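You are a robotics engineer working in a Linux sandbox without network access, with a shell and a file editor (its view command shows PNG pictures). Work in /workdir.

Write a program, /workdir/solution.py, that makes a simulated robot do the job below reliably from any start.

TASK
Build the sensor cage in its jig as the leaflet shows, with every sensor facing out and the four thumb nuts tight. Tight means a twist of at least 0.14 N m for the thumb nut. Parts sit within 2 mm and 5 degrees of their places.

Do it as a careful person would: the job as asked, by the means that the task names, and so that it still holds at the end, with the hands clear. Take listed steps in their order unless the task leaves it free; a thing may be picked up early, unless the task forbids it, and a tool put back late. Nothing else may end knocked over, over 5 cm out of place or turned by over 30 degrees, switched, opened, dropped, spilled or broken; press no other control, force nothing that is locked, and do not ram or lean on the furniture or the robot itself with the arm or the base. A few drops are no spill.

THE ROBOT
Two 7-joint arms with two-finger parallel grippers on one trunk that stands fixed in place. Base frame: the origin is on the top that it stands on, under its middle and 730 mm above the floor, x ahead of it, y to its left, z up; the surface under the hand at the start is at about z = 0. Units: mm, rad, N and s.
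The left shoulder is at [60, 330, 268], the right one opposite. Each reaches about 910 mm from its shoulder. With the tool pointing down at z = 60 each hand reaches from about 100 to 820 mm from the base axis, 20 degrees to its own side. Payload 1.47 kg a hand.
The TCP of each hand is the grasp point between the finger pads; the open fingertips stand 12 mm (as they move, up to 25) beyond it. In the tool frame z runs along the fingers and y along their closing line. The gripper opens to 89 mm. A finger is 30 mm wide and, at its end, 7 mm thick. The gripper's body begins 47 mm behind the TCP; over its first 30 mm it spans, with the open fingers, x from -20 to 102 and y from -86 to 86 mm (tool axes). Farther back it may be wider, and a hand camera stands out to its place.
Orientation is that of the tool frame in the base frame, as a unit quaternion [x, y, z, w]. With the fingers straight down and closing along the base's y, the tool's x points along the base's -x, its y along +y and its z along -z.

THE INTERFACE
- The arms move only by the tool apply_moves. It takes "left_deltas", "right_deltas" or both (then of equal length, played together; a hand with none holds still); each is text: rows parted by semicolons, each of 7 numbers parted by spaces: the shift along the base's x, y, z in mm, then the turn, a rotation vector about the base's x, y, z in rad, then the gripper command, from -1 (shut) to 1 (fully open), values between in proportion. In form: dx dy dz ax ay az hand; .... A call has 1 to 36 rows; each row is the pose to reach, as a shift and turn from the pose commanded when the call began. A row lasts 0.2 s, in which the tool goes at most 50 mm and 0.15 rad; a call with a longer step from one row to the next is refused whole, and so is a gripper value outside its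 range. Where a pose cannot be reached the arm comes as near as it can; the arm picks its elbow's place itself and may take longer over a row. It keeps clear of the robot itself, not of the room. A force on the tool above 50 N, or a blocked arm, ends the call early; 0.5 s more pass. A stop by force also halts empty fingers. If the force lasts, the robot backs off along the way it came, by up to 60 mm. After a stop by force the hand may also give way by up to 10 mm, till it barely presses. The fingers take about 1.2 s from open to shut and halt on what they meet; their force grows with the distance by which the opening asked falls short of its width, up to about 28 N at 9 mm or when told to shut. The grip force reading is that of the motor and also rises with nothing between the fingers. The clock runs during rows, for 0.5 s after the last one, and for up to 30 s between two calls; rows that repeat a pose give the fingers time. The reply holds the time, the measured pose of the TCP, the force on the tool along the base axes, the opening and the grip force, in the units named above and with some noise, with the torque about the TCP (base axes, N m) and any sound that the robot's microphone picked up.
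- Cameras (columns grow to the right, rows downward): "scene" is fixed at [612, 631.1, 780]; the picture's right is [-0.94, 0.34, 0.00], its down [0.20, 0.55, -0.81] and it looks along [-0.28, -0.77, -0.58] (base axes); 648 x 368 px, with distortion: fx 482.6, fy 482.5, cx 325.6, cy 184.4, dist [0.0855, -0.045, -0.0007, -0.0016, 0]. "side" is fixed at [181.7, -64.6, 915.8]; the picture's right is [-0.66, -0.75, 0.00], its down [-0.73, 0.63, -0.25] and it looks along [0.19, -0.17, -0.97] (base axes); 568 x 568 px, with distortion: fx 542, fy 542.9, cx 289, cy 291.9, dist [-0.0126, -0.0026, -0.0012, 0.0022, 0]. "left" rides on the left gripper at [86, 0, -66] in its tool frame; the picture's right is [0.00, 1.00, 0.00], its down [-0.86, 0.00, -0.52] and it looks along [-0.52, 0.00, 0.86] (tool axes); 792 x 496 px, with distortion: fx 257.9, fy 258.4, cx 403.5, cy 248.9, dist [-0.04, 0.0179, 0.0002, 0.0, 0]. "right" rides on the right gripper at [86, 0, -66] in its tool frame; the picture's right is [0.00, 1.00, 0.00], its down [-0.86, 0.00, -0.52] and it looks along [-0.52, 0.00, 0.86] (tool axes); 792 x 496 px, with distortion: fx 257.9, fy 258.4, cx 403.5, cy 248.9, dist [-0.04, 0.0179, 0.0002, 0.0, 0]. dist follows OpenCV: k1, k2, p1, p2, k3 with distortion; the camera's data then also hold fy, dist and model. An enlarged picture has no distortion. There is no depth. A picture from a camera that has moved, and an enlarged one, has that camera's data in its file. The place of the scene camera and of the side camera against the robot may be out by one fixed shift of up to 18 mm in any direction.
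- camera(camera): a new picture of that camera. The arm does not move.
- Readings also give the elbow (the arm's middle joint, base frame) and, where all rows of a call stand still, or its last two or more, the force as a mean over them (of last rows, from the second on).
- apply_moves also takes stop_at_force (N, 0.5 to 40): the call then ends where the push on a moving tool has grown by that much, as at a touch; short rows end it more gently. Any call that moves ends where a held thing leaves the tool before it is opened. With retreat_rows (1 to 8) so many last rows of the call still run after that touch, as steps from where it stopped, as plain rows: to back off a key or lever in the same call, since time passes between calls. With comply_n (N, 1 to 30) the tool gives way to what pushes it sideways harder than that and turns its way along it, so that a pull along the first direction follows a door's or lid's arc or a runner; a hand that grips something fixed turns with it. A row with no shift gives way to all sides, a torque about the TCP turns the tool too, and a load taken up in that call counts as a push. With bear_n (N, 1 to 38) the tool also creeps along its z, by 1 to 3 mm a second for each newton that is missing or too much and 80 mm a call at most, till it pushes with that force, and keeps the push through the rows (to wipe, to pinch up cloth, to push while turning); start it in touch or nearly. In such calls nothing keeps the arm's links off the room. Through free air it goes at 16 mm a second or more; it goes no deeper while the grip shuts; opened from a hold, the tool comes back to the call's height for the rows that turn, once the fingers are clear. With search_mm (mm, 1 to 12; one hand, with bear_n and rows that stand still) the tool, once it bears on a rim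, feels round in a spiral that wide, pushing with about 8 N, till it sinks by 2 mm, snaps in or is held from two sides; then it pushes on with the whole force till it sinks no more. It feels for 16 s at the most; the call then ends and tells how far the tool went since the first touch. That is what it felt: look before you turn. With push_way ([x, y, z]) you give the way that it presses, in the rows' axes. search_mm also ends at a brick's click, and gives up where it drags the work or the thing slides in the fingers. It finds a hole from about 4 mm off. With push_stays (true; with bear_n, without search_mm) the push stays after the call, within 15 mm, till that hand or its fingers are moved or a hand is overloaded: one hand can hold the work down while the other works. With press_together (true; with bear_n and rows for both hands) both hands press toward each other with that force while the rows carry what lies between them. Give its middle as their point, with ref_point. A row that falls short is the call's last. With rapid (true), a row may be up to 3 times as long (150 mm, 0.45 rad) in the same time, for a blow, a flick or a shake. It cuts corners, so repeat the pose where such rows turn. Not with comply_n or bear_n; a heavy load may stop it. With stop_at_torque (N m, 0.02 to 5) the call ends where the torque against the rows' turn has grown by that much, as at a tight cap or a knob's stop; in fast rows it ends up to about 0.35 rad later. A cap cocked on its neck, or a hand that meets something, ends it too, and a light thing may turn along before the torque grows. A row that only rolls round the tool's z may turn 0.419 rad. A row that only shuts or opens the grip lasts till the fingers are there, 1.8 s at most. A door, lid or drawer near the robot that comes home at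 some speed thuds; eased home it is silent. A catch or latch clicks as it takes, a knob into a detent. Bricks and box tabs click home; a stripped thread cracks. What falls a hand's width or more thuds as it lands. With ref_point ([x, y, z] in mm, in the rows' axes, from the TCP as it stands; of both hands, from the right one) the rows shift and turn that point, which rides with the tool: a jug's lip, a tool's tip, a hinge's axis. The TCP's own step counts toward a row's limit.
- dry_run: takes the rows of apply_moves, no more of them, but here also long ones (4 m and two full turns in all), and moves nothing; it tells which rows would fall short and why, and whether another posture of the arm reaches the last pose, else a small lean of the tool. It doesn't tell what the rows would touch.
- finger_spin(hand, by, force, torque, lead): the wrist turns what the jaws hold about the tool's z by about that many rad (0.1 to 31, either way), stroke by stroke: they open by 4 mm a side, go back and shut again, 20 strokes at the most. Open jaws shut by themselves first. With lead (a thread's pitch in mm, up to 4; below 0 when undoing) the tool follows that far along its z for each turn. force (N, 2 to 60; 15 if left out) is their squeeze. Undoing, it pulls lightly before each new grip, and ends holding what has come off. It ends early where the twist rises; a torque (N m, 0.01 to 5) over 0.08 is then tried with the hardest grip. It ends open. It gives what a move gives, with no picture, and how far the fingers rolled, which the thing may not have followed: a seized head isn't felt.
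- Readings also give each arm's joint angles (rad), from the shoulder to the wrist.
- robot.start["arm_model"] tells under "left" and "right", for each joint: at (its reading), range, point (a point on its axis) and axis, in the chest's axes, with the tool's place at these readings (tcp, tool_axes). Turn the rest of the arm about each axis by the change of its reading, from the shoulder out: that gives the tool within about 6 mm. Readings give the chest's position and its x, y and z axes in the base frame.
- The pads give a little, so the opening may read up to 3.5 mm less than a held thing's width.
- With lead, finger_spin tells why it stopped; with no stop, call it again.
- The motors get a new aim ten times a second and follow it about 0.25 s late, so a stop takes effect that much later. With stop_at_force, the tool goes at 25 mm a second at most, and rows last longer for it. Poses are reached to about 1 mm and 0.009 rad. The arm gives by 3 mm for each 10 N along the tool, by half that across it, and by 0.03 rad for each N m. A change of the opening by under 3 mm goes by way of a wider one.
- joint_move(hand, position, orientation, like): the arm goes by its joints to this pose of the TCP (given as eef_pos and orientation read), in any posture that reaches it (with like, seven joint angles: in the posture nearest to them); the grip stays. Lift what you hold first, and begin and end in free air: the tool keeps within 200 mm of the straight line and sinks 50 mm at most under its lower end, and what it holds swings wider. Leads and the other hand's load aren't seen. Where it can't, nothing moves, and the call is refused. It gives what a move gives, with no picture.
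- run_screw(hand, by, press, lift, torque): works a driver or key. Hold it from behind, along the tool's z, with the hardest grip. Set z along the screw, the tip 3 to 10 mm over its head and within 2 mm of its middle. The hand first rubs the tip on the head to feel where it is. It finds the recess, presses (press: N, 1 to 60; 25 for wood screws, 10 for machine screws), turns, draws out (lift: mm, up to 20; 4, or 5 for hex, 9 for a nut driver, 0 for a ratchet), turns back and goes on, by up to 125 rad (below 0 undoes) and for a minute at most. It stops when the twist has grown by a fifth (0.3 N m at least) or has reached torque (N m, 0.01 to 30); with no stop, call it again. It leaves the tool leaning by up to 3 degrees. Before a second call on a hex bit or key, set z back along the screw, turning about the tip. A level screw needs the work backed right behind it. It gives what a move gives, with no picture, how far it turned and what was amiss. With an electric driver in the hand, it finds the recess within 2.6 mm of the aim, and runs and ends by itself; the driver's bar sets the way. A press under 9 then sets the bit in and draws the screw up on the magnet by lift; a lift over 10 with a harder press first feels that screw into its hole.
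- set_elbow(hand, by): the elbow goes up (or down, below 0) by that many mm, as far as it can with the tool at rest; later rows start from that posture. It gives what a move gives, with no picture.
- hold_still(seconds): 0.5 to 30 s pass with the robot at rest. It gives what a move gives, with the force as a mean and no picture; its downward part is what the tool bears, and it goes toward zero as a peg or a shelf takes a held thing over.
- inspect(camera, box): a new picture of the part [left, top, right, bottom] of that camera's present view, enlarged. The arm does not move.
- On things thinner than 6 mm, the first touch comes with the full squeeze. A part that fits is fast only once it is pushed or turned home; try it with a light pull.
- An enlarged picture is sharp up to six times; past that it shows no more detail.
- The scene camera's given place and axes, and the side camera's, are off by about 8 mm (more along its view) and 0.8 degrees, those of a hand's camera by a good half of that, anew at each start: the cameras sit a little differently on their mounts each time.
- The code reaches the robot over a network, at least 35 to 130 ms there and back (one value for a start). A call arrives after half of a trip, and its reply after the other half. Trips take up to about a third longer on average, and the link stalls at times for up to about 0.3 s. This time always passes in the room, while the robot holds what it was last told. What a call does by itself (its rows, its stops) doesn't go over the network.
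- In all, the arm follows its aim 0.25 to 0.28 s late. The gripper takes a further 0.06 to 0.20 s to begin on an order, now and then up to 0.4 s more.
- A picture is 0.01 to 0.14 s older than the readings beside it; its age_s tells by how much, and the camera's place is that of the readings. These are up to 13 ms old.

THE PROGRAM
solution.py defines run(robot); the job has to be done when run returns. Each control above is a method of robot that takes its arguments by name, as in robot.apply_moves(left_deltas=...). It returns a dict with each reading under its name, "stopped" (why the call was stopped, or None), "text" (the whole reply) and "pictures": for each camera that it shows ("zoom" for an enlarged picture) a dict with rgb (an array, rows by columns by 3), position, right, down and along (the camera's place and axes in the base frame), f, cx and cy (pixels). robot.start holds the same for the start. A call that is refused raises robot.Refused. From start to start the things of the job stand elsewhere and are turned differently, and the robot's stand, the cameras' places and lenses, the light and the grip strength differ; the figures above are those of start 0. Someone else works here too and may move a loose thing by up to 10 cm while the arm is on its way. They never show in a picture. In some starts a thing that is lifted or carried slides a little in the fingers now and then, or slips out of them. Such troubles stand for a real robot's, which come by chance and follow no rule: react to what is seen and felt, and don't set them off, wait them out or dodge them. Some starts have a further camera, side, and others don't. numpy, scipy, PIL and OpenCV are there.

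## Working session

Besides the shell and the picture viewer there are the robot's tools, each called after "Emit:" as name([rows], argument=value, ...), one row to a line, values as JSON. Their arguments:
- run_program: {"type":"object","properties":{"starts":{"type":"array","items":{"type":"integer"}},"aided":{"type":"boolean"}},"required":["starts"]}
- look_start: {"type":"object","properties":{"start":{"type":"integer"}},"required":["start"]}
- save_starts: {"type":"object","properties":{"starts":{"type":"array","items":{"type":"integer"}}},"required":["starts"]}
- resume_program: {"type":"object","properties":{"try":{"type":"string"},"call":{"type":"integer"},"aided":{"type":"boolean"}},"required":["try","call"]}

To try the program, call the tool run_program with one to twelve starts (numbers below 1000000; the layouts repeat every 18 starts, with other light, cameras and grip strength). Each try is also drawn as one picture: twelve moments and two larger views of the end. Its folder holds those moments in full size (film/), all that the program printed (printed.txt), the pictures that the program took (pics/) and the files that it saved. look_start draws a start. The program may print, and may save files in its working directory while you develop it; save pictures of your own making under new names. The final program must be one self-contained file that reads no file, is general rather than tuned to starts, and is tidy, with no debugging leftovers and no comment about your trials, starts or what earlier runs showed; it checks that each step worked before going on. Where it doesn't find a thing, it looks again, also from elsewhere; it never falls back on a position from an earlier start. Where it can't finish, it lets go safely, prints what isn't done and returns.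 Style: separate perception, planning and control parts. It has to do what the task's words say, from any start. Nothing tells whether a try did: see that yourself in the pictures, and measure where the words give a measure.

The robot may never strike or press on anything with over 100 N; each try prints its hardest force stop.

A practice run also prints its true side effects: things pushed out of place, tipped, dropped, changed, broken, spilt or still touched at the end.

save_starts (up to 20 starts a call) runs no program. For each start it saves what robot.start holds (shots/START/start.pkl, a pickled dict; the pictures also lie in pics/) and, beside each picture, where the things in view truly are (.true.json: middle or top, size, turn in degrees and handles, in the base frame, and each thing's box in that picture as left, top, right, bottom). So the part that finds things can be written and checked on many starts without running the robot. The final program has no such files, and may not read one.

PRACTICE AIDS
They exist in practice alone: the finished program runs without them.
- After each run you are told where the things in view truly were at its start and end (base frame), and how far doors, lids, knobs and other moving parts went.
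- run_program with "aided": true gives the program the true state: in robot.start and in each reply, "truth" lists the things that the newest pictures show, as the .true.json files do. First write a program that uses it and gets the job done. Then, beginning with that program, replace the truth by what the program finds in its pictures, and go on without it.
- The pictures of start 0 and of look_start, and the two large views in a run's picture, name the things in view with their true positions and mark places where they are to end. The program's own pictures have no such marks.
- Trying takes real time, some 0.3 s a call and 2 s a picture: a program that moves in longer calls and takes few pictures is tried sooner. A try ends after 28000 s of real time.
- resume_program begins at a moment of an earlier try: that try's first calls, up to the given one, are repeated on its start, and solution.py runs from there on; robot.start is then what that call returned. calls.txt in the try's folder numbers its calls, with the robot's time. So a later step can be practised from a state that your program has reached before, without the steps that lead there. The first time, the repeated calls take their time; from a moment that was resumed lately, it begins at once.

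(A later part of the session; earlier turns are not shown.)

Emit:
run_program(starts=[126,129,130,131,134,135,136,137,138,139,141,143])

```text
start 126: the program ran to its end; ended at 1487 s after 450 calls; force stops 0; side effects: none; picture: runs/019_start126/film.png
truly, at the start (base frame, mm): corner post middle [353.0, -25.0, 46.0], turned -93.0 degrees; sensor panel middle [432.0, -389.0, 41.0], turned -103.0 degrees; corner post middle [350.0, -72.0, 46.0], turned -93.0 degrees; sensor panel middle [468.0, -397.0, 41.0], turned -103.0 degrees; corner post middle [405.0, -27.0, 46.0], turned -93.0 degrees; sensor panel middle [503.0, -405.0, 41.0], turned -103.0 degrees; corner post middle [402.0, -75.0, 46.0], turned -93.0 degrees; sensor panel middle [538.0, -413.0, 41.0], turned -103.0 degrees; slip ring panel middle [168.0, -457.0, 17.0], turned 148.0 degrees; thumb nut middle [303.0, -63.0, 15.0], turned -73.0 degrees; thumb nut middle [482.0, -214.0, 6.0], turned -40.0 degrees; thumb nut middle [309.0, -406.0, 6.0], turned -105.0 degrees; thumb nut middle [240.0, -229.0, 6.0], turned 71.0 degrees; motor driver module middle [407.0, 88.0, 21.0], turned 0.0 degrees; peg board middle [330.0, -47.0, 12.0], turned -93.0 degrees; purple blade fuse middle [341.0, 88.0, 19.0], turned -90.0 degrees
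truly, at the end (base frame, mm): corner post middle [292.0, -294.0, 48.0], turned -180.0 degrees; sensor panel middle [336.0, -296.0, 50.0], turned 0.0 degrees; corner post middle [292.0, -206.0, 48.0], turned -90.0 degrees; sensor panel middle [290.0, -250.0, 50.0], turned -90.0 degrees; corner post middle [380.0, -294.0, 48.0], turned -90.0 degrees; sensor panel middle [336.0, -203.0, 50.0], turned 180.0 degrees; corner post middle [379.0, -206.0, 48.0], turned -89.0 degrees; sensor panel middle [382.0, -250.0, 50.0], turned 90.0 degrees; slip ring panel middle [335.0, -250.0, 103.0], turned -180.0 degrees; thumb nut middle [292.0, -294.0, 94.0], turned -137.0 degrees; thumb nut middle [380.0, -206.0, 94.0], turned -103.0 degrees; thumb nut middle [380.0, -294.0, 94.0], turned -156.0 degrees; thumb nut middle [292.0, -206.0, 94.0], turned 36.0 degrees; cage base middle [336.0, -250.0, 52.0], turned -90.0 degrees; peg board middle [329.0, -48.0, 12.0], turned -93.0 degrees; panel rack middle [484.0, -401.0, 10.0], turned -103.0 degrees
The cage is built and its four thumb nuts are tight.
real 2201 s; cpu 198 troubles 0

start 129: the program ran to its end; ended at 1535 s after 471 calls; force stops 0; side effects: none; picture: runs/019_start129/film.png
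truly, at the start (base frame, mm): corner post middle [358.0, 49.0, 46.0], turned -90.0 degrees; sensor panel middle [305.0, -405.0, 41.0], turned -64.0 degrees; corner post middle [358.0, 1.0, 46.0], turned -90.0 degrees; sensor panel middle [337.0, -389.0, 41.0], turned -64.0 degrees; corner post middle [410.0, 49.0, 46.0], turned -90.0 degrees; sensor panel middle [369.0, -373.0, 41.0], turned -64.0 degrees; corner post middle [410.0, 1.0, 46.0], turned -90.0 degrees; sensor panel middle [402.0, -357.0, 41.0], turned -64.0 degrees; slip ring panel middle [479.0, -172.0, 17.0], turned -158.0 degrees; thumb nut middle [181.0, -30.0, 6.0], turned -53.0 degrees; thumb nut middle [217.0, -150.0, 6.0], turned -177.0 degrees; thumb nut middle [258.0, 1.0, 14.0], turned 171.0 degrees; thumb nut middle [476.0, 51.0, 6.0], turned -92.0 degrees; tape measure middle [516.0, -435.0, 33.0], turned -170.0 degrees; panel rack middle [356.0, -380.0, 10.0], turned -64.0 degrees; cage base middle [336.0, -150.0, 52.0], turned -90.0 degrees
truly, at the end (base frame, mm): corner post middle [380.0, -105.0, 48.0], turned -91.0 degrees; sensor panel middle [336.0, -196.0, 50.0], turned 0.0 degrees; corner post middle [292.0, -106.0, 48.0], turned -90.0 degrees; sensor panel middle [336.0, -103.0, 50.0], turned -180.0 degrees; corner post middle [292.0, -194.0, 48.0], turned -90.0 degrees; sensor panel middle [290.0, -150.0, 50.0], turned -90.0 degrees; corner post middle [380.0, -193.0, 48.0], turned -90.0 degrees; sensor panel middle [383.0, -149.0, 50.0], turned 91.0 degrees; slip ring panel middle [335.0, -150.0, 103.0], turned -180.0 degrees; thumb nut middle [292.0, -194.0, 94.0], turned -102.0 degrees; thumb nut middle [292.0, -106.0, 94.0], turned 112.0 degrees; thumb nut middle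 [380.0, -194.0, 94.0], turned 89.0 degrees; thumb nut middle [380.0, -106.0, 94.0], turned -99.0 degrees; cage base middle [336.0, -150.0, 52.0], turned -90.0 degrees; voltage regulator middle [341.0, 242.0, 20.0], turned 0.0 degrees; gyro module middle [407.0, 242.0, 15.0], turned -90.0 degrees
Trouble with a thumb nut: it is not where it was expected.
The cage is built and its four thumb nuts are tight.
real 2235 s; cpu 255 troubles 1

start 130: the program ran to its end; ended at 1513 s after 453 calls; force stops 0; side effects: none; picture: runs/019_start130/film.png
truly, at the start (base frame, mm): corner post middle [307.0, 34.0, 46.0], turned -85.0 degrees; sensor panel middle [413.0, -292.0, 41.0], turned -110.0 degrees; corner post middle [311.0, -14.0, 46.0], turned -85.0 degrees; sensor panel middle [447.0, -304.0, 41.0], turned -110.0 degrees; corner post middle [359.0, 38.0, 46.0], turned -85.0 degrees; sensor panel middle [481.0, -317.0, 41.0], turned -110.0 degrees; corner post middle [363.0, -10.0, 46.0], turned -85.0 degrees; sensor panel middle [515.0, -329.0, 41.0], turned -110.0 degrees; slip ring panel middle [246.0, -350.0, 17.0], turned -96.0 degrees; thumb nut middle [231.0, -138.0, 6.0], turned -45.0 degrees; thumb nut middle [304.0, -252.0, 6.0], turned -82.0 degrees; thumb nut middle [206.0, 92.0, 6.0], turned -110.0 degrees; thumb nut middle [150.0, -265.0, 6.0], turned -156.0 degrees; cage base middle [336.0, -150.0, 52.0], turned -90.0 degrees; peg board middle [287.0, 8.0, 12.0], turned -85.0 degrees; tape measure middle [516.0, -435.0, 33.0], turned -170.0 degrees
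truly, at the end (base frame, mm): corner post middle [292.0, -106.0, 48.0], turned -89.0 degrees; sensor panel middle [337.0, -196.0, 50.0], turned 0.0 degrees; corner post middle [292.0, -194.0, 48.0], turned -89.0 degrees; sensor panel middle [289.0, -151.0, 50.0], turned -90.0 degrees; corner post middle [380.0, -106.0, 48.0], turned -90.0 degrees; sensor panel middle [335.0, -104.0, 50.0], turned -180.0 degrees; corner post middle [380.0, -194.0, 48.0], turned -90.0 degrees; sensor panel middle [382.0, -149.0, 50.0], turned 91.0 degrees; slip ring panel middle [336.0, -150.0, 103.0], turned -90.0 degrees; thumb nut middle [380.0, -106.0, 94.0], turned -85.0 degrees; thumb nut middle [292.0, -194.0, 94.0], turned -94.0 degrees; thumb nut middle [380.0, -194.0, 94.0], turned 155.0 degrees; thumb nut middle [292.0, -106.0, 94.0], turned 164.0 degrees; cage base middle [336.0, -150.0, 52.0], turned -90.0 degrees; voltage regulator middle [341.0, 242.0, 20.0], turned 0.0 degrees; gyro module middle [407.0, 242.0, 15.0], turned -90.0 degrees
The cage is built and its four thumb nuts are tight.
real 2156 s; cpu 202 troubles 0

start 131: the program ran to its end; ended at 1263 s after 453 calls; force stops 0; side effects: none; picture: runs/019_start131/film.png
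truly, at the start (base frame, mm): corner post middle [355.0, 39.0, 46.0], turned -100.0 degrees; sensor panel middle [313.0, -319.0, 41.0], turned -89.0 degrees; corner post middle [346.0, -9.0, 46.0], turned -100.0 degrees; sensor panel middle [349.0, -318.0, 41.0], turned -89.0 degrees; corner post middle [406.0, 29.0, 46.0], turned -100.0 degrees; sensor panel middle [385.0, -317.0, 41.0], turned -89.0 degrees; corner post middle [398.0, -18.0, 46.0], turned -100.0 degrees; sensor panel middle [421.0, -317.0, 41.0], turned -89.0 degrees; slip ring panel middle [171.0, -224.0, 17.0], turned -15.0 degrees; thumb nut middle [443.0, -226.0, 6.0], turned 146.0 degrees; thumb nut middle [520.0, -165.0, 6.0], turned 173.0 degrees; thumb nut middle [459.0, -19.0, 6.0], turned -145.0 degrees; thumb nut middle [174.0, -39.0, 6.0], turned 133.0 degrees; panel rack middle [370.0, -318.0, 10.0], turned -89.0 degrees; tape measure middle [516.0, -435.0, 33.0], turned -170.0 degrees; cage base middle [336.0, -150.0, 52.0], turned -90.0 degrees
truly, at the end (base frame, mm): corner post middle [380.0, -106.0, 48.0], turned 179.0 degrees; sensor panel middle [309.0, -320.0, 41.0], turned -89.0 degrees; corner post middle [292.0, -106.0, 48.0], turned -90.0 degrees; sensor panel middle [345.0, -320.0, 41.0], turned -89.0 degrees; corner post middle [380.0, -194.0, 48.0], turned -91.0 degrees; sensor panel middle [383.0, -151.0, 50.0], turned 90.0 degrees; corner post middle [293.0, -195.0, 48.0], turned -90.0 degrees; sensor panel middle [502.0, -67.0, 3.0], turned -136.0 degrees; slip ring panel middle [171.0, -224.0, 17.0], turned -15.0 degrees; thumb nut middle [443.0, -226.0, 6.0], turned 146.0 degrees; thumb nut middle [520.0, -165.0, 6.0], turned 173.0 degrees; thumb nut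 middle [459.0, -19.0, 6.0], turned -145.0 degrees; thumb nut middle [174.0, -39.0, 6.0], turned 133.0 degrees; cage base middle [336.0, -150.0, 52.0], turned -90.0 degrees; voltage regulator middle [341.0, 242.0, 20.0], turned 0.0 degrees; gyro module middle [407.0, 242.0, 15.0], turned -90.0 degrees
A sensor panel slipped out of the fingers.
Trouble with a sensor panel: the fingers did not shut on it.
Trouble with a sensor panel: the fingers did not shut on it.
Trouble with a sensor panel: the fingers did not shut on it.
Trouble with a sensor panel: it is not where it was expected.
Trouble with a sensor panel: the fingers did not shut on it.
Trouble with a sensor panel: the fingers did not shut on it.
Trouble with a sensor panel: the fingers did not shut on it.
Not finished: a sensor panel could not be fitted. Still to be fitted: 0 x corner post, 3 x sensor panel, 1 x slip ring panel, 4 x thumb nut.
real 2409 s; cpu 900 troubles 9

start 134: the program ran to its end; ended at 2000 s after 626 calls; force stops 0; side effects: none; picture: runs/019_start134/film.png
truly, at the start (base frame, mm): corner post middle [420.0, -146.0, 46.0], turned -97.0 degrees; sensor panel middle [327.0, -563.0, 41.0], turned -83.0 degrees; corner post middle [414.0, -194.0, 46.0], turned -97.0 degrees; sensor panel middle [362.0, -558.0, 41.0], turned -83.0 degrees; corner post middle [471.0, -152.0, 46.0], turned -97.0 degrees; sensor panel middle [398.0, -554.0, 41.0], turned -83.0 degrees; corner post middle [466.0, -200.0, 46.0], turned -97.0 degrees; sensor panel middle [434.0, -549.0, 41.0], turned -83.0 degrees; slip ring panel middle [167.0, -468.0, 17.0], turned -167.0 degrees; thumb nut middle [474.0, -303.0, 6.0], turned 66.0 degrees; thumb nut middle [214.0, -350.0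, 6.0], turned -106.0 degrees; thumb nut middle [227.0, -208.0, 6.0], turned 157.0 degrees; thumb nut middle [472.0, -258.0, 6.0], turned -152.0 degrees; motor driver module middle [407.0, -12.0, 21.0], turned 0.0 degrees; panel rack middle [384.0, -556.0, 10.0], turned -83.0 degrees; gyro module middle [407.0, 42.0, 15.0], turned -90.0 degrees
truly, at the end (base frame, mm): corner post middle [292.0, -306.0, 48.0], turned -88.0 degrees; sensor panel middle [289.0, -350.0, 50.0], turned -91.0 degrees; corner post middle [292.0, -394.0, 48.0], turned -91.0 degrees; sensor panel middle [336.0, -397.0, 50.0], turned 0.0 degrees; corner post middle [380.0, -394.0, 48.0], turned -91.0 degrees; sensor panel middle [336.0, -303.0, 50.0], turned 180.0 degrees; corner post middle [380.0, -306.0, 48.0], turned -91.0 degrees; sensor panel middle [383.0, -351.0, 50.0], turned 90.0 degrees; slip ring panel middle [336.0, -350.0, 103.0], turned -90.0 degrees; thumb nut middle [380.0, -306.0, 94.0], turned -45.0 degrees; thumb nut middle [292.0, -394.0, 94.0], turned -36.0 degrees; thumb nut middle [292.0, -306.0, 94.0], turned 95.0 degrees; thumb nut middle [380.0, -394.0, 94.0], turned 117.0 degrees; cage base middle [336.0, -350.0, 52.0], turned -90.0 degrees; red blade fuse middle [368.0, 378.0, 19.0], turned 0.0 degrees; round buzzer middle [314.0, 378.0, 19.0], turned -90.0 degrees
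A sensor panel slipped out of the fingers.
Trouble with a sensor panel: it is not where it was expected.
Trouble with a sensor panel: it is not where it was expected.
A thumb nut slipped out of the fingers.
Trouble with a thumb nut: the fingers met something.
Trouble with a thumb nut: it is not where it was expected.
The cage is built and its four thumb nuts are tight.
real 3069 s; cpu 674 troubles 8

start 135: the program ran to its end; ended at 1659 s after 506 calls; force stops 0; side effects: none; picture: runs/019_start135/film.png
truly, at the start (base frame, mm): corner post middle [460.0, 21.0, 46.0], turned -89.0 degrees; sensor panel middle [418.0, -301.0, 41.0], turned -95.0 degrees; corner post middle [461.0, -27.0, 46.0], turned -89.0 degrees; sensor panel middle [454.0, -305.0, 41.0], turned -95.0 degrees; corner post middle [512.0, 22.0, 46.0], turned -89.0 degrees; sensor panel middle [490.0, -308.0, 41.0], turned -95.0 degrees; corner post middle [513.0, -26.0, 46.0], turned -89.0 degrees; sensor panel middle [526.0, -312.0, 41.0], turned -95.0 degrees; slip ring panel middle [168.0, -228.0, 17.0], turned -1.0 degrees; thumb nut middle [361.0, 84.0, 6.0], turned -159.0 degrees; thumb nut middle [268.0, -317.0, 6.0], turned -69.0 degrees; thumb nut middle [303.0, 59.0, 6.0], turned 37.0 degrees; thumb nut middle [231.0, -17.0, 6.0], turned 111.0 degrees; motor driver module middle [407.0, 188.0, 21.0], turned 0.0 degrees; cage base middle [336.0, -150.0, 52.0], turned -90.0 degrees; purple blade fuse middle [341.0, 188.0, 19.0], turned -90.0 degrees
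truly, at the end (base frame, mm): corner post middle [381.0, -106.0, 48.0], turned -90.0 degrees; sensor panel middle [336.0, -196.0, 50.0], turned 0.0 degrees; corner post middle [292.0, -194.0, 48.0], turned -90.0 degrees; sensor panel middle [290.0, -149.0, 50.0], turned -91.0 degrees; corner post middle [292.0, -106.0, 48.0], turned -90.0 degrees; sensor panel middle [337.0, -103.0, 50.0], turned 180.0 degrees; corner post middle [380.0, -194.0, 48.0], turned -90.0 degrees; sensor panel middle [383.0, -150.0, 50.0], turned 90.0 degrees; slip ring panel middle [337.0, -150.0, 103.0], turned 0.0 degrees; thumb nut middle [380.0, -106.0, 94.0], turned 148.0 degrees; thumb nut middle [292.0, -194.0, 94.0], turned -80.0 degrees; thumb nut middle [292.0, -106.0, 94.0], turned -20.0 degrees; thumb nut middle [380.0, -194.0, 94.0], turned 54.0 degrees; cage base middle [336.0, -150.0, 52.0], turned -90.0 degrees; voltage regulator middle [341.0, 242.0, 20.0], turned 0.0 degrees; gyro module middle [407.0, 242.0, 15.0], turned -90.0 degrees
Trouble with a slip ring panel: the hand could not rise.
Trouble with a thumb nut: it is not where it was expected.
The cage is built and its four thumb nuts are tight.
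real 2370 s; cpu 278 troubles 2

start 136: the program ran to its end; ended at 1660 s after 511 calls; force stops 0; side effects: none; picture: runs/019_start136/film.png
truly, at the start (base frame, mm): corner post middle [462.0, -183.0, 46.0], turned -90.0 degrees; sensor panel middle [413.0, -530.0, 41.0], turned -94.0 degrees; corner post middle [461.0, -231.0, 46.0], turned -90.0 degrees; sensor panel middle [449.0, -532.0, 41.0], turned -94.0 degrees; corner post middle [514.0, -183.0, 46.0], turned -90.0 degrees; sensor panel middle [485.0, -534.0, 41.0], turned -94.0 degrees; corner post middle [513.0, -231.0, 46.0], turned -90.0 degrees; sensor panel middle [521.0, -536.0, 41.0], turned -94.0 degrees; slip ring panel middle [146.0, -462.0, 17.0], turned -130.0 degrees; thumb nut middle [288.0, -487.0, 6.0], turned -178.0 degrees; thumb nut middle [520.0, -56.0, 6.0], turned 80.0 degrees; thumb nut middle [190.0, -314.0, 6.0], turned 100.0 degrees; thumb nut middle [252.0, -398.0, 6.0], turned 24.0 degrees; motor driver module middle [407.0, -12.0, 21.0], turned 0.0 degrees; gyro module middle [407.0, 42.0, 15.0], turned -90.0 degrees; purple blade fuse middle [341.0, -12.0, 19.0], turned -90.0 degrees
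truly, at the end (base frame, mm): corner post middle [381.0, -394.0, 48.0], turned -90.0 degrees; sensor panel middle [337.0, -397.0, 50.0], turned 0.0 degrees; corner post middle [292.0, -394.0, 48.0], turned -90.0 degrees; sensor panel middle [290.0, -350.0, 50.0], turned -90.0 degrees; corner post middle [380.0, -306.0, 48.0], turned -90.0 degrees; sensor panel middle [337.0, -303.0, 50.0], turned -180.0 degrees; corner post middle [292.0, -306.0, 48.0], turned -89.0 degrees; sensor panel middle [383.0, -350.0, 50.0], turned 90.0 degrees; slip ring panel middle [337.0, -350.0, 103.0], turned -90.0 degrees; thumb nut middle [293.0, -394.0, 94.0], turned 165.0 degrees; thumb nut middle [380.0, -306.0, 94.0], turned 23.0 degrees; thumb nut middle [292.0, -306.0, 94.0], turned 0.0 degrees; thumb nut middle [381.0, -394.0, 94.0], turned 44.0 degrees; cage base middle [336.0, -350.0, 52.0], turned -90.0 degrees; kitting plate middle [341.0, 405.0, 8.0], turned -90.0 degrees; peg board middle [439.0, -207.0, 12.0], turned -90.0 degrees
A sensor panel slipped out of the fingers.
Trouble with a thumb nut: the arm found no way there.
The cage is built and its four thumb nuts are tight.
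real 2609 s; cpu 369 troubles 2

start 137: the program ran to its end; ended at 1572 s after 458 calls; force stops 0; side effects: none; picture: runs/019_start137/film.png
truly, at the start (base frame, mm): corner post middle [204.0, -104.0, 46.0], turned -67.0 degrees; sensor panel middle [282.0, -509.0, 41.0], turned -86.0 degrees; corner post middle [222.0, -149.0, 46.0], turned -67.0 degrees; sensor panel middle [318.0, -506.0, 41.0], turned -86.0 degrees; corner post middle [252.0, -84.0, 46.0], turned -67.0 degrees; sensor panel middle [354.0, -504.0, 41.0], turned -86.0 degrees; corner post middle [270.0, -129.0, 46.0], turned -67.0 degrees; sensor panel middle [390.0, -502.0, 41.0], turned -86.0 degrees; slip ring panel middle [99.0, -449.0, 17.0], turned 178.0 degrees; thumb nut middle [349.0, -144.0, 6.0], turned 98.0 degrees; thumb nut middle [388.0, -57.0, 6.0], turned -18.0 degrees; thumb nut middle [398.0, -263.0, 6.0], turned -64.0 degrees; thumb nut middle [363.0, -416.0, 6.0], turned 121.0 degrees; tape measure middle [466.0, -585.0, 33.0], turned -170.0 degrees; panel rack middle [339.0, -505.0, 10.0], turned -86.0 degrees; motor driver module middle [357.0, 38.0, 21.0], turned 0.0 degrees
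truly, at the end (base frame, mm): corner post middle [330.0, -256.0, 48.0], turned -90.0 degrees; sensor panel middle [240.0, -299.0, 50.0], turned -90.0 degrees; corner post middle [330.0, -344.0, 48.0], turned -90.0 degrees; sensor panel middle [286.0, -346.0, 50.0], turned 0.0 degrees; corner post middle [242.0, -256.0, 48.0], turned -90.0 degrees; sensor panel middle [286.0, -253.0, 50.0], turned 180.0 degrees; corner post middle [242.0, -344.0, 48.0], turned -90.0 degrees; sensor panel middle [333.0, -300.0, 50.0], turned 90.0 degrees; slip ring panel middle [286.0, -300.0, 103.0], turned -90.0 degrees; thumb nut middle [242.0, -344.0, 94.0], turned 32.0 degrees; thumb nut middle [242.0, -256.0, 94.0], turned -49.0 degrees; thumb nut middle [330.0, -256.0, 94.0], turned -143.0 degrees; thumb nut middle [330.0, -344.0, 93.0], turned 45.0 degrees; cage base middle [286.0, -300.0, 52.0], turned -90.0 degrees; cage leaflet middle [602.0, -293.0, 133.0], turned -87.0 degrees; radio controller middle [373.0, 455.0, 17.0], turned -90.0 degrees
The cage is built and its four thumb nuts are tight.
real 2323 s; cpu 223 troubles 0

start 138: the program ran to its end; ended at 1553 s after 451 calls; force stops 0; side effects: none; picture: runs/019_start138/film.png
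truly, at the start (base frame, mm): corner post middle [272.0, -108.0, 46.0], turned -94.0 degrees; sensor panel middle [264.0, -545.0, 41.0], turned -88.0 degrees; corner post middle [270.0, -156.0, 46.0], turned -94.0 degrees; sensor panel middle [300.0, -544.0, 41.0], turned -88.0 degrees; corner post middle [324.0, -111.0, 46.0], turned -94.0 degrees; sensor panel middle [336.0, -543.0, 41.0], turned -88.0 degrees; corner post middle [321.0, -159.0, 46.0], turned -94.0 degrees; sensor panel middle [372.0, -541.0, 41.0], turned -88.0 degrees; slip ring panel middle [109.0, -465.0, 17.0], turned 148.0 degrees; thumb nut middle [433.0, -126.0, 6.0], turned -81.0 degrees; thumb nut middle [182.0, -40.0, 6.0], turned -151.0 degrees; thumb nut middle [403.0, -337.0, 6.0], turned -2.0 degrees; thumb nut middle [135.0, -219.0, 6.0], turned 86.0 degrees; panel rack middle [321.0, -543.0, 10.0], turned -88.0 degrees; tape measure middle [466.0, -585.0, 33.0], turned -170.0 degrees; motor driver module middle [357.0, 38.0, 21.0], turned 0.0 degrees
truly, at the end (base frame, mm): corner post middle [242.0, -256.0, 48.0], turned -90.0 degrees; sensor panel middle [287.0, -347.0, 50.0], turned 0.0 degrees; corner post middle [242.0, -344.0, 48.0], turned -90.0 degrees; sensor panel middle [240.0, -300.0, 50.0], turned -90.0 degrees; corner post middle [330.0, -256.0, 48.0], turned -89.0 degrees; sensor panel middle [333.0, -300.0, 50.0], turned 90.0 degrees; corner post middle [331.0, -344.0, 48.0], turned -90.0 degrees; sensor panel middle [286.0, -254.0, 50.0], turned -180.0 degrees; slip ring panel middle [286.0, -300.0, 103.0], turned -180.0 degrees; thumb nut middle [330.0, -256.0, 94.0], turned -180.0 degrees; thumb nut middle [242.0, -344.0, 94.0], turned 90.0 degrees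; thumb nut middle [330.0, -344.0, 94.0], turned -29.0 degrees; thumb nut middle [242.0, -256.0, 94.0], turned 1.0 degrees; cage base middle [286.0, -300.0, 52.0], turned -90.0 degrees; cage leaflet middle [628.0, -301.0, 133.0], turned -91.0 degrees; kitting plate middle [291.0, 455.0, 8.0], turned -90.0 degrees
The cage is built and its four thumb nuts are tight.
real 2323 s; cpu 215 troubles 0

start 139: the program ran to its end; ended at 3002 s after 764 calls; force stops 0; side effects: none; picture: runs/019_start139/film.png
truly, at the start (base frame, mm): corner post middle [220.0, -168.0, 46.0], turned -71.0 degrees; sensor panel middle [333.0, -472.0, 41.0], turned -96.0 degrees; corner post middle [235.0, -214.0, 46.0], turned -71.0 degrees; sensor panel middle [368.0, -476.0, 41.0], turned -96.0 degrees; corner post middle [269.0, -152.0, 46.0], turned -71.0 degrees; sensor panel middle [404.0, -480.0, 41.0], turned -96.0 degrees; corner post middle [284.0, -197.0, 46.0], turned -71.0 degrees; sensor panel middle [440.0, -483.0, 41.0], turned -96.0 degrees; slip ring panel middle [6.0, -526.0, 17.0], turned -130.0 degrees; thumb nut middle [366.0, -350.0, 6.0], turned -20.0 degrees; thumb nut middle [31.0, -238.0, 6.0], turned -100.0 degrees; thumb nut middle [427.0, -223.0, 6.0], turned 168.0 degrees; thumb nut middle [362.0, -188.0, 6.0], turned -126.0 degrees; tape measure middle [416.0, -635.0, 33.0], turned -170.0 degrees; panel rack middle [390.0, -478.0, 10.0], turned -96.0 degrees; motor driver module middle [307.0, -12.0, 21.0], turned 0.0 degrees
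truly, at the end (base frame, mm): corner post middle [280.0, -394.0, 48.0], turned -90.0 degrees; sensor panel middle [190.0, -350.0, 50.0], turned -90.0 degrees; corner post middle [280.0, -306.0, 48.0], turned -91.0 degrees; sensor panel middle [236.0, -396.0, 50.0], turned 0.0 degrees; corner post middle [192.0, -306.0, 48.0], turned -90.0 degrees; sensor panel middle [236.0, -304.0, 50.0], turned -180.0 degrees; corner post middle [192.0, -393.0, 48.0], turned -90.0 degrees; sensor panel middle [283.0, -350.0, 50.0], turned 90.0 degrees; slip ring panel middle [237.0, -350.0, 103.0], turned 0.0 degrees; thumb nut middle [280.0, -306.0, 94.0], turned -52.0 degrees; thumb nut middle [192.0, -306.0, 95.0], turned -82.0 degrees; thumb nut middle [280.0, -394.0, 94.0], turned 115.0 degrees; thumb nut middle [192.0, -394.0, 94.0], turned 73.0 degrees; cage base middle [236.0, -350.0, 52.0], turned -90.0 degrees; panel rack middle [383.0, -477.0, 10.0], turned -94.0 degrees; cage leaflet middle [593.0, -338.0, 133.0], turned -91.0 degrees
Trouble with a thumb nut: the fingers did not shut on it.
A thumb nut slipped out of the fingers.
Trouble with a thumb nut: the fingers met something.
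Trouble with a thumb nut: the fingers met something.
Trouble with a thumb nut: it does not come tight.
Trouble with a thumb nut: the arm found no way there.
Trouble with a thumb nut: it does not come tight.
Trouble with a thumb nut: it does not come tight.
Trouble with a thumb nut: the arm found no way there.
Trouble with a thumb nut: the arm found no way there.
Trouble with a thumb nut: it does not come tight.
Not finished: a thumb nut could not be fitted. Still to be fitted: 0 x corner post, 0 x sensor panel, 0 x slip ring panel, 1 x thumb nut.
real 4680 s; cpu 1423 troubles 12

start 141: the program ran to its end; ended at 1605 s after 478 calls; force stops 0; side effects: none; picture: runs/019_start141/film.png
truly, at the start (base frame, mm): corner post middle [323.0, 55.0, 46.0], turned -88.0 degrees; sensor panel middle [386.0, -320.0, 41.0], turned -93.0 degrees; corner post middle [325.0, 7.0, 46.0], turned -88.0 degrees; sensor panel middle [422.0, -322.0, 41.0], turned -93.0 degrees; corner post middle [375.0, 57.0, 46.0], turned -88.0 degrees; sensor panel middle [458.0, -324.0, 41.0], turned -93.0 degrees; corner post middle [377.0, 9.0, 46.0], turned -88.0 degrees; sensor panel middle [494.0, -325.0, 41.0], turned -93.0 degrees; slip ring panel middle [150.0, -176.0, 17.0], turned 44.0 degrees; thumb nut middle [500.0, -29.0, 6.0], turned 100.0 degrees; thumb nut middle [491.0, 61.0, 6.0], turned 26.0 degrees; thumb nut middle [466.0, -127.0, 6.0], turned 102.0 degrees; thumb nut middle [440.0, -73.0, 6.0], turned -73.0 degrees; tape measure middle [516.0, -435.0, 33.0], turned -170.0 degrees; panel rack middle [443.0, -323.0, 10.0], turned -93.0 degrees; motor driver module middle [407.0, 188.0, 21.0], turned 0.0 degrees
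truly, at the end (base frame, mm): corner post middle [380.0, -194.0, 48.0], turned -90.0 degrees; sensor panel middle [336.0, -197.0, 50.0], turned 0.0 degrees; corner post middle [292.0, -194.0, 48.0], turned -90.0 degrees; sensor panel middle [289.0, -150.0, 50.0], turned -90.0 degrees; corner post middle [380.0, -105.0, 48.0], turned -90.0 degrees; sensor panel middle [336.0, -103.0, 50.0], turned -180.0 degrees; corner post middle [292.0, -106.0, 48.0], turned -90.0 degrees; sensor panel middle [382.0, -150.0, 50.0], turned 90.0 degrees; slip ring panel middle [336.0, -150.0, 103.0], turned 0.0 degrees; thumb nut middle [292.0, -106.0, 94.0], turned 86.0 degrees; thumb nut middle [292.0, -194.0, 94.0], turned -61.0 degrees; thumb nut middle [380.0, -106.0, 94.0], turned 86.0 degrees; thumb nut middle [380.0, -194.0, 94.0], turned -177.0 degrees; cage base middle [336.0, -150.0, 52.0], turned -90.0 degrees; voltage regulator middle [341.0, 242.0, 20.0], turned 0.0 degrees; gyro module middle [407.0, 242.0, 15.0], turned -90.0 degrees
A slip ring panel slipped out of the fingers.
The cage is built and its four thumb nuts are tight.
real 2254 s; cpu 211 troubles 1

start 143: the program ran to its end; ended at 1516 s after 453 calls; force stops 0; side effects: none; picture: runs/019_start143/film.png
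truly, at the start (base frame, mm): corner post middle [412.0, -37.0, 46.0], turned -89.0 degrees; sensor panel middle [402.0, -427.0, 41.0], turned -93.0 degrees; corner post middle [413.0, -85.0, 46.0], turned -89.0 degrees; sensor panel middle [438.0, -429.0, 41.0], turned -93.0 degrees; corner post middle [464.0, -36.0, 46.0], turned -89.0 degrees; sensor panel middle [474.0, -431.0, 41.0], turned -93.0 degrees; corner post middle [465.0, -84.0, 46.0], turned -89.0 degrees; sensor panel middle [510.0, -433.0, 41.0], turned -93.0 degrees; slip ring panel middle [168.0, -456.0, 17.0], turned 122.0 degrees; thumb nut middle [444.0, -261.0, 6.0], turned 75.0 degrees; thumb nut middle [246.0, 8.0, 6.0], turned -64.0 degrees; thumb nut middle [192.0, -57.0, 6.0], turned -103.0 degrees; thumb nut middle [518.0, -327.0, 6.0], turned -97.0 degrees; panel rack middle [460.0, -430.0, 10.0], turned -93.0 degrees; tape measure middle [516.0, -535.0, 33.0], turned -170.0 degrees; motor driver module middle [407.0, 88.0, 21.0], turned 0.0 degrees
truly, at the end (base frame, mm): corner post middle [292.0, -294.0, 48.0], turned -90.0 degrees; sensor panel middle [336.0, -296.0, 50.0], turned 0.0 degrees; corner post middle [380.0, -206.0, 48.0], turned -90.0 degrees; sensor panel middle [290.0, -249.0, 50.0], turned -90.0 degrees; corner post middle [292.0, -205.0, 48.0], turned -90.0 degrees; sensor panel middle [336.0, -203.0, 50.0], turned 180.0 degrees; corner post middle [380.0, -294.0, 48.0], turned -90.0 degrees; sensor panel middle [382.0, -250.0, 50.0], turned 90.0 degrees; slip ring panel middle [336.0, -250.0, 103.0], turned -180.0 degrees; thumb nut middle [380.0, -294.0, 94.0], turned 37.0 degrees; thumb nut middle [292.0, -294.0, 94.0], turned -180.0 degrees; thumb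 nut middle [292.0, -206.0, 94.0], turned -117.0 degrees; thumb nut middle [380.0, -206.0, 94.0], turned -123.0 degrees; cage base middle [336.0, -250.0, 52.0], turned -90.0 degrees; peg board middle [390.0, -61.0, 12.0], turned -89.0 degrees; voltage regulator middle [341.0, 142.0, 20.0], turned 0.0 degrees
The cage is built and its four thumb nuts are tight.
real 2145 s; cpu 200 troubles 0
```

```bash
cd /workdir/dev && grep -n "TROUBLE\|HUNTED\|PLAN\|LOCATE\|DELIVER\|STEP" ../runs/019_start131/log.txt | sed -n '/panel/,$p' | sed -E 's/ +/ /g; s/array//g' | cut -c1-230 | head -70
```

```text
218:=== STEP sensor panel fitted []
223: LOCATE 21 sensor panel [177, 179] [ 422.7 -317.18 39.39] yaw 91.2 z [-0.02 0. 1. ] moved [-1.29 1.26 -1.61] [-0.06 -1.08 1.19] sup 0.75
225: PLAN 2.16 0.57 [ 422.7 -317.18 81.8 ] yaw 91.2 up [-0. -0.] w 2.0 [ 0. 0. 61.5] [-0.15 -0.28 0.18 2.52 0.06 0.9 -1.61] 1s
236: TROUBLE pick>rise it slipped out of the fingers
263: HUNTED sensor panel [ 421.2 -317.3 207.7] [(([ 386., -318., 42.]), ([-0., 0., 1.])), (([ 462., -314., 11.]), ([ 0.9, 0. , -0.3])), (([ 350., -319., 41.]), ([-0.1, -0. , 1. ])), (([ 314., -320., 40.]), ([-0.1, 0. , 1. ]))] 301
264:=== STEP sensor panel fitted []
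269: LOCATE 23 sensor panel [203, 205] [ 385.64 -317.67 41.97] yaw 91.4 z [-0.04 -0. 1. ] moved [-0.3 0.53 0.35] [0.4 0.11 0.14] sup 0.83
271: PLAN 1.92 0.34 [ 385.64 -317.67 84.38] yaw 91.4 up [-0. -0.] w 2.0 [ 0. 0. 61.5] [-0.09 -0.42 0.12 2.63 0.06 0.92 -1.61] 1s
284: DELIVER 1.58 seat 3 [ 379.99 -150.31 15.5 ] z [0. 0. 1.] tool [ 379.99 -149.94 93.04] yaw -89.8 up [ 0. -0.08] [ 0.24 -0.34 0.25 2.43 0.1 1.04 2. ] off [0. 0. 0.] [0. 0. 0.]
296:=== STEP sensor panel fitted []
302: LOCATE 27 sensor panel [227, 229] [ 380.58 -151.26 50.37] yaw -89.3 z [-0. 0. 1.] moved [ 0.59 -0.95 -0.13] [-0.14 -0.14 0.51] sup 0.75
304:=== STEP sensor panel fitted [3]
309: LOCATE 28 sensor panel [231, 233] [ 462.28 -314.66 4.69] yaw 91.1 z [ 0.99 0.02 -0.11] moved [ 0.34 -0.17 -5.85] [ -0.4 -12.88 -0.02] sup 0.58
311: PLAN 56.28 7.9 [ 449.35 -314.65 16.98] yaw 1.1 up [-0.02 1.18] w 78.6 [ 0. 0. 48.] [-0.17 -0.19 0.21 2.43 0.03 0.9 0.01] 44s
324: DELIVER 48.37 seat None [500.74 -71.69 1. ] z [-0.71 -0.71 0. ] tool [ 468.27 -104.16 22.85] yaw 45.0 up [-0. -0.] [ 0.52 0.06 -0.01 2.16 0. 0.92 -0.28] off [0. 0. 3.7] [-4.3 4.3 -0. ]
332:=== STEP sensor panel fitted [3]
338: LOCATE 32 sensor panel [251, 253] [477.08 -97. 1.24] yaw -45.8 z [-0.72 -0.7 -0. ] moved [ 1.09 -0.56 0.24] [ 0.49 0.4 -0.79] sup 0.63
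340: PLAN 53.47 6.29 [477.07 -97.01 16.78] yaw -45.8 up [-0.04 -0.04] w 70.0 [ 0. 0. 35.] [ 0.58 0.1 -0.07 2.12 0.01 0.93 1.3 ] 38s
349: TROUBLE pick the fingers did not shut on it
378: HUNTED sensor panel [475.99 -96.44 1. ] [(([483., -93., 1.]), ([-0.7, -0.7, -0. ])), (([ 350., -319., 41.]), ([-0.1, -0. , 1. ])), (([ 312., -320., 41.]), ([-0., -0., 1.]))] 95s
379:=== STEP sensor panel fitted [3]
384: LOCATE 34 sensor panel [277, 279] [482.61 -94.18 1.49] yaw -45.7 z [-0.72 -0.7 -0. ] moved [-0.26 -0.71 0.41] [ 0.2 0.33 -0.14] sup 0.63
386: PLAN 55.21 6.48 [491.99 -85.18 14.85] yaw 44.3 up [ 0.32 -0.33] w 78.6 [ 0. 0. 48.] [ 0.49 0.16 0.02 2.04 0.01 0.95 -0.26] 21s
395: TROUBLE pick the fingers did not shut on it
424: HUNTED sensor panel [482.87 -93.47 1.08] [(([485., -95., 1.]), ([0.7, 0.7, 0. ])), (([ 349., -320., 40.]), ([-0., 0., 1.])), (([ 313., -321., 41.]), ([-0., 0., 1.]))] 102s
425:=== STEP sensor panel fitted [3]
430: LOCATE 36 sensor panel [303, 305] [485.23 -95.32 1.68] yaw 134.5 z [0.71 0.7 0. ] moved [ 0.06 -0.8 0.45] [ 1.04 0.97 -0.12] sup 0.69
432: PLAN 55.33 6.51 [ 476.1 -104.58 15.04] yaw 44.5 up [ 0.61 -0.62] w 78.6 [ 0. 0. 48.] [ 0.27 0.09 0.22 2.13 -0.01 0.93 -0.28] 43s
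441: TROUBLE pick the fingers did not shut on it
470: HUNTED sensor panel [485.17 -94.52 1.23] [(([488., -92., 1.]), ([0.7, 0.7, 0. ])), (([ 347., -320., 40.]), ([0., 0., 1.])), (([ 313., -320., 42.]), ([-0., -0., 1.]))] 110s
471:=== STEP sensor panel fitted [3]
476: LOCATE 38 sensor panel [329, 331] [486.84 -92.71 2.78] yaw 132.9 z [ 0.73 0.68 -0.02] moved [-0.73 -0.23 1.34] [-3.09 0.22 -0.62] sup 0.44
477: TROUBLE examine it is not where it was expected
504: HUNTED sensor panel [487.57 -92.47 1.44] [(([487., -92., 1.]), ([ 0.7, 0.7, -0. ])), (([ 349., -319., 41.]), ([-0., 0., 1.])), (([ 313., -320., 40.]), ([-0., -0., 1.]))] 123s
505:=== STEP sensor panel fitted [3]
510: LOCATE 39 sensor panel [347, 349] [487.3 -92.81 2.05] yaw 133.2 z [ 0.73 0.68 -0.01] moved [-0.19 -0.4 1.39] [ 1.96 -0.23 -0.2 ] sup 0.70
512: PLAN 59.05 9.81 [492.62 -98.29 21.02] yaw 133.3 up [-11.31 12.6 ] w 70.0 [ 0. 0. 35.] [ 0.59 0.11 0.05 2.11 -0.38 0.93 -1.45] 27s
525: DELIVER 49.26 seat None [ 478.99 -238.44 1. ] z [ 1. -0. 0.] tool [ 514.31 -250.66 29.64] yaw 90.0 up [ 0. -0.02] [-0.08 0.05 0.25 2.18 -0.01 0.92 -1.39] off [-0. -0. 11.8] [17.47 0.09 -0. ]
533:=== STEP sensor panel fitted [3]
539: LOCATE 43 sensor panel [367, 369] [ 513.85 -236.93 2.22] yaw 90.2 z [1. 0. 0.02] moved [-0.14 1.5 1.22] [ 1.49 -1.28 0.19] sup 0.62
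541: PLAN 54.61 6.75 [ 513.51 -236.94 17.44] yaw 90.2 up [-1.28 -0. ] w 70.0 [ 0. 0. 35.] [ 0.34 0.03 -0.14 2.2 -0. 0.89 -1.37] 29s
550: TROUBLE pick the fingers did not shut on it
579: HUNTED sensor panel [ 513.99 -238.44 1. ] [(([ 514., -237., 2.]), ([1., 0., 0.])), (([ 348., -321., 40.]), ([-0., -0., 1.])), (([ 311., -321., 39.]), ([-0., 0., 1.]))] 223s
580:=== STEP sensor panel fitted [3]
586: LOCATE 45 sensor panel [393, 396] [ 521.42 -236.12 1.69] yaw 90.3 z [1. 0.01 0.01] moved [ 7.57 0.81 -0.53] [-2.71 0.69 0.15] sup 0.70
588: PLAN 57.06 8.27 [ 508.42 -235.92 14.94] yaw 0.3 up [-0.01 1.21] w 78.6 [ 0. 0. 48.] [ 0.15 0.04 0.07 2.18 -0.03 0.92 0.23] 26s
597: TROUBLE pick the fingers did not shut on it
626: HUNTED sensor panel [ 513.85 -236.93 2.22] [(([ 521., -236., 2.]), ([1., 0., 0.])), (([ 348., -321., 40.]), ([-0., -0., 1.])), (([ 311., -321., 40.]), ([0., 0., 1.]))] 124s
627:=== STEP sensor panel fitted [3]
633: LOCATE 47 sensor panel [420, 423] [ 524.72 -237.52 1.74] yaw 93.2 z [1. 0.06 0. ] moved [ 3.3 -1.4 0.05] [1.68 0.42 2.8 ] sup 0.56
635: PLAN 58.08 9.78 [ 546.44 -236.46 18.96] yaw -177.0 up [-16.88 -1.38] w 78.6 [ 0. 0. 48.] [ 0.58 -0.07 -0.38 2.4 -0.12 0.51 -2.9 ] 60s
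648: DELIVER 48.32 seat None [451.24 -71.69 1. ] z [ 0.71 -0.71 0. ] tool [ 493.29 -113.76 21.65] yaw 135.1 up [ 0.01 -0.01] [ 0.33 0.12 0.13 2.09 -0.02 0.94 -1.88] off [-0. 0. 9.6] [11.31 11.25 0. ]
656:=== STEP sensor panel fitted [3]
662: LOCATE 51 sensor panel [441, 443] [473.86 -95.64 1.01] yaw 45.2 z [ 0.71 -0.7 -0.02] moved [-2.13 0.8 0.01] [ 2.15 -0.37 0.19] sup 0.62
664: PLAN 55.6 7.96 [458.32 -80.93 17.82] yaw 135.7 up [ 10.81 -13.14] w 78.6 [ 0. 0. 48.] [ 0.21 0.13 0.2 2.06 0.3 1.05 -2.12] 46s
673: TROUBLE pick the fingers did not shut on it
676: TROUBLE a sensor panel could not be fitted
```

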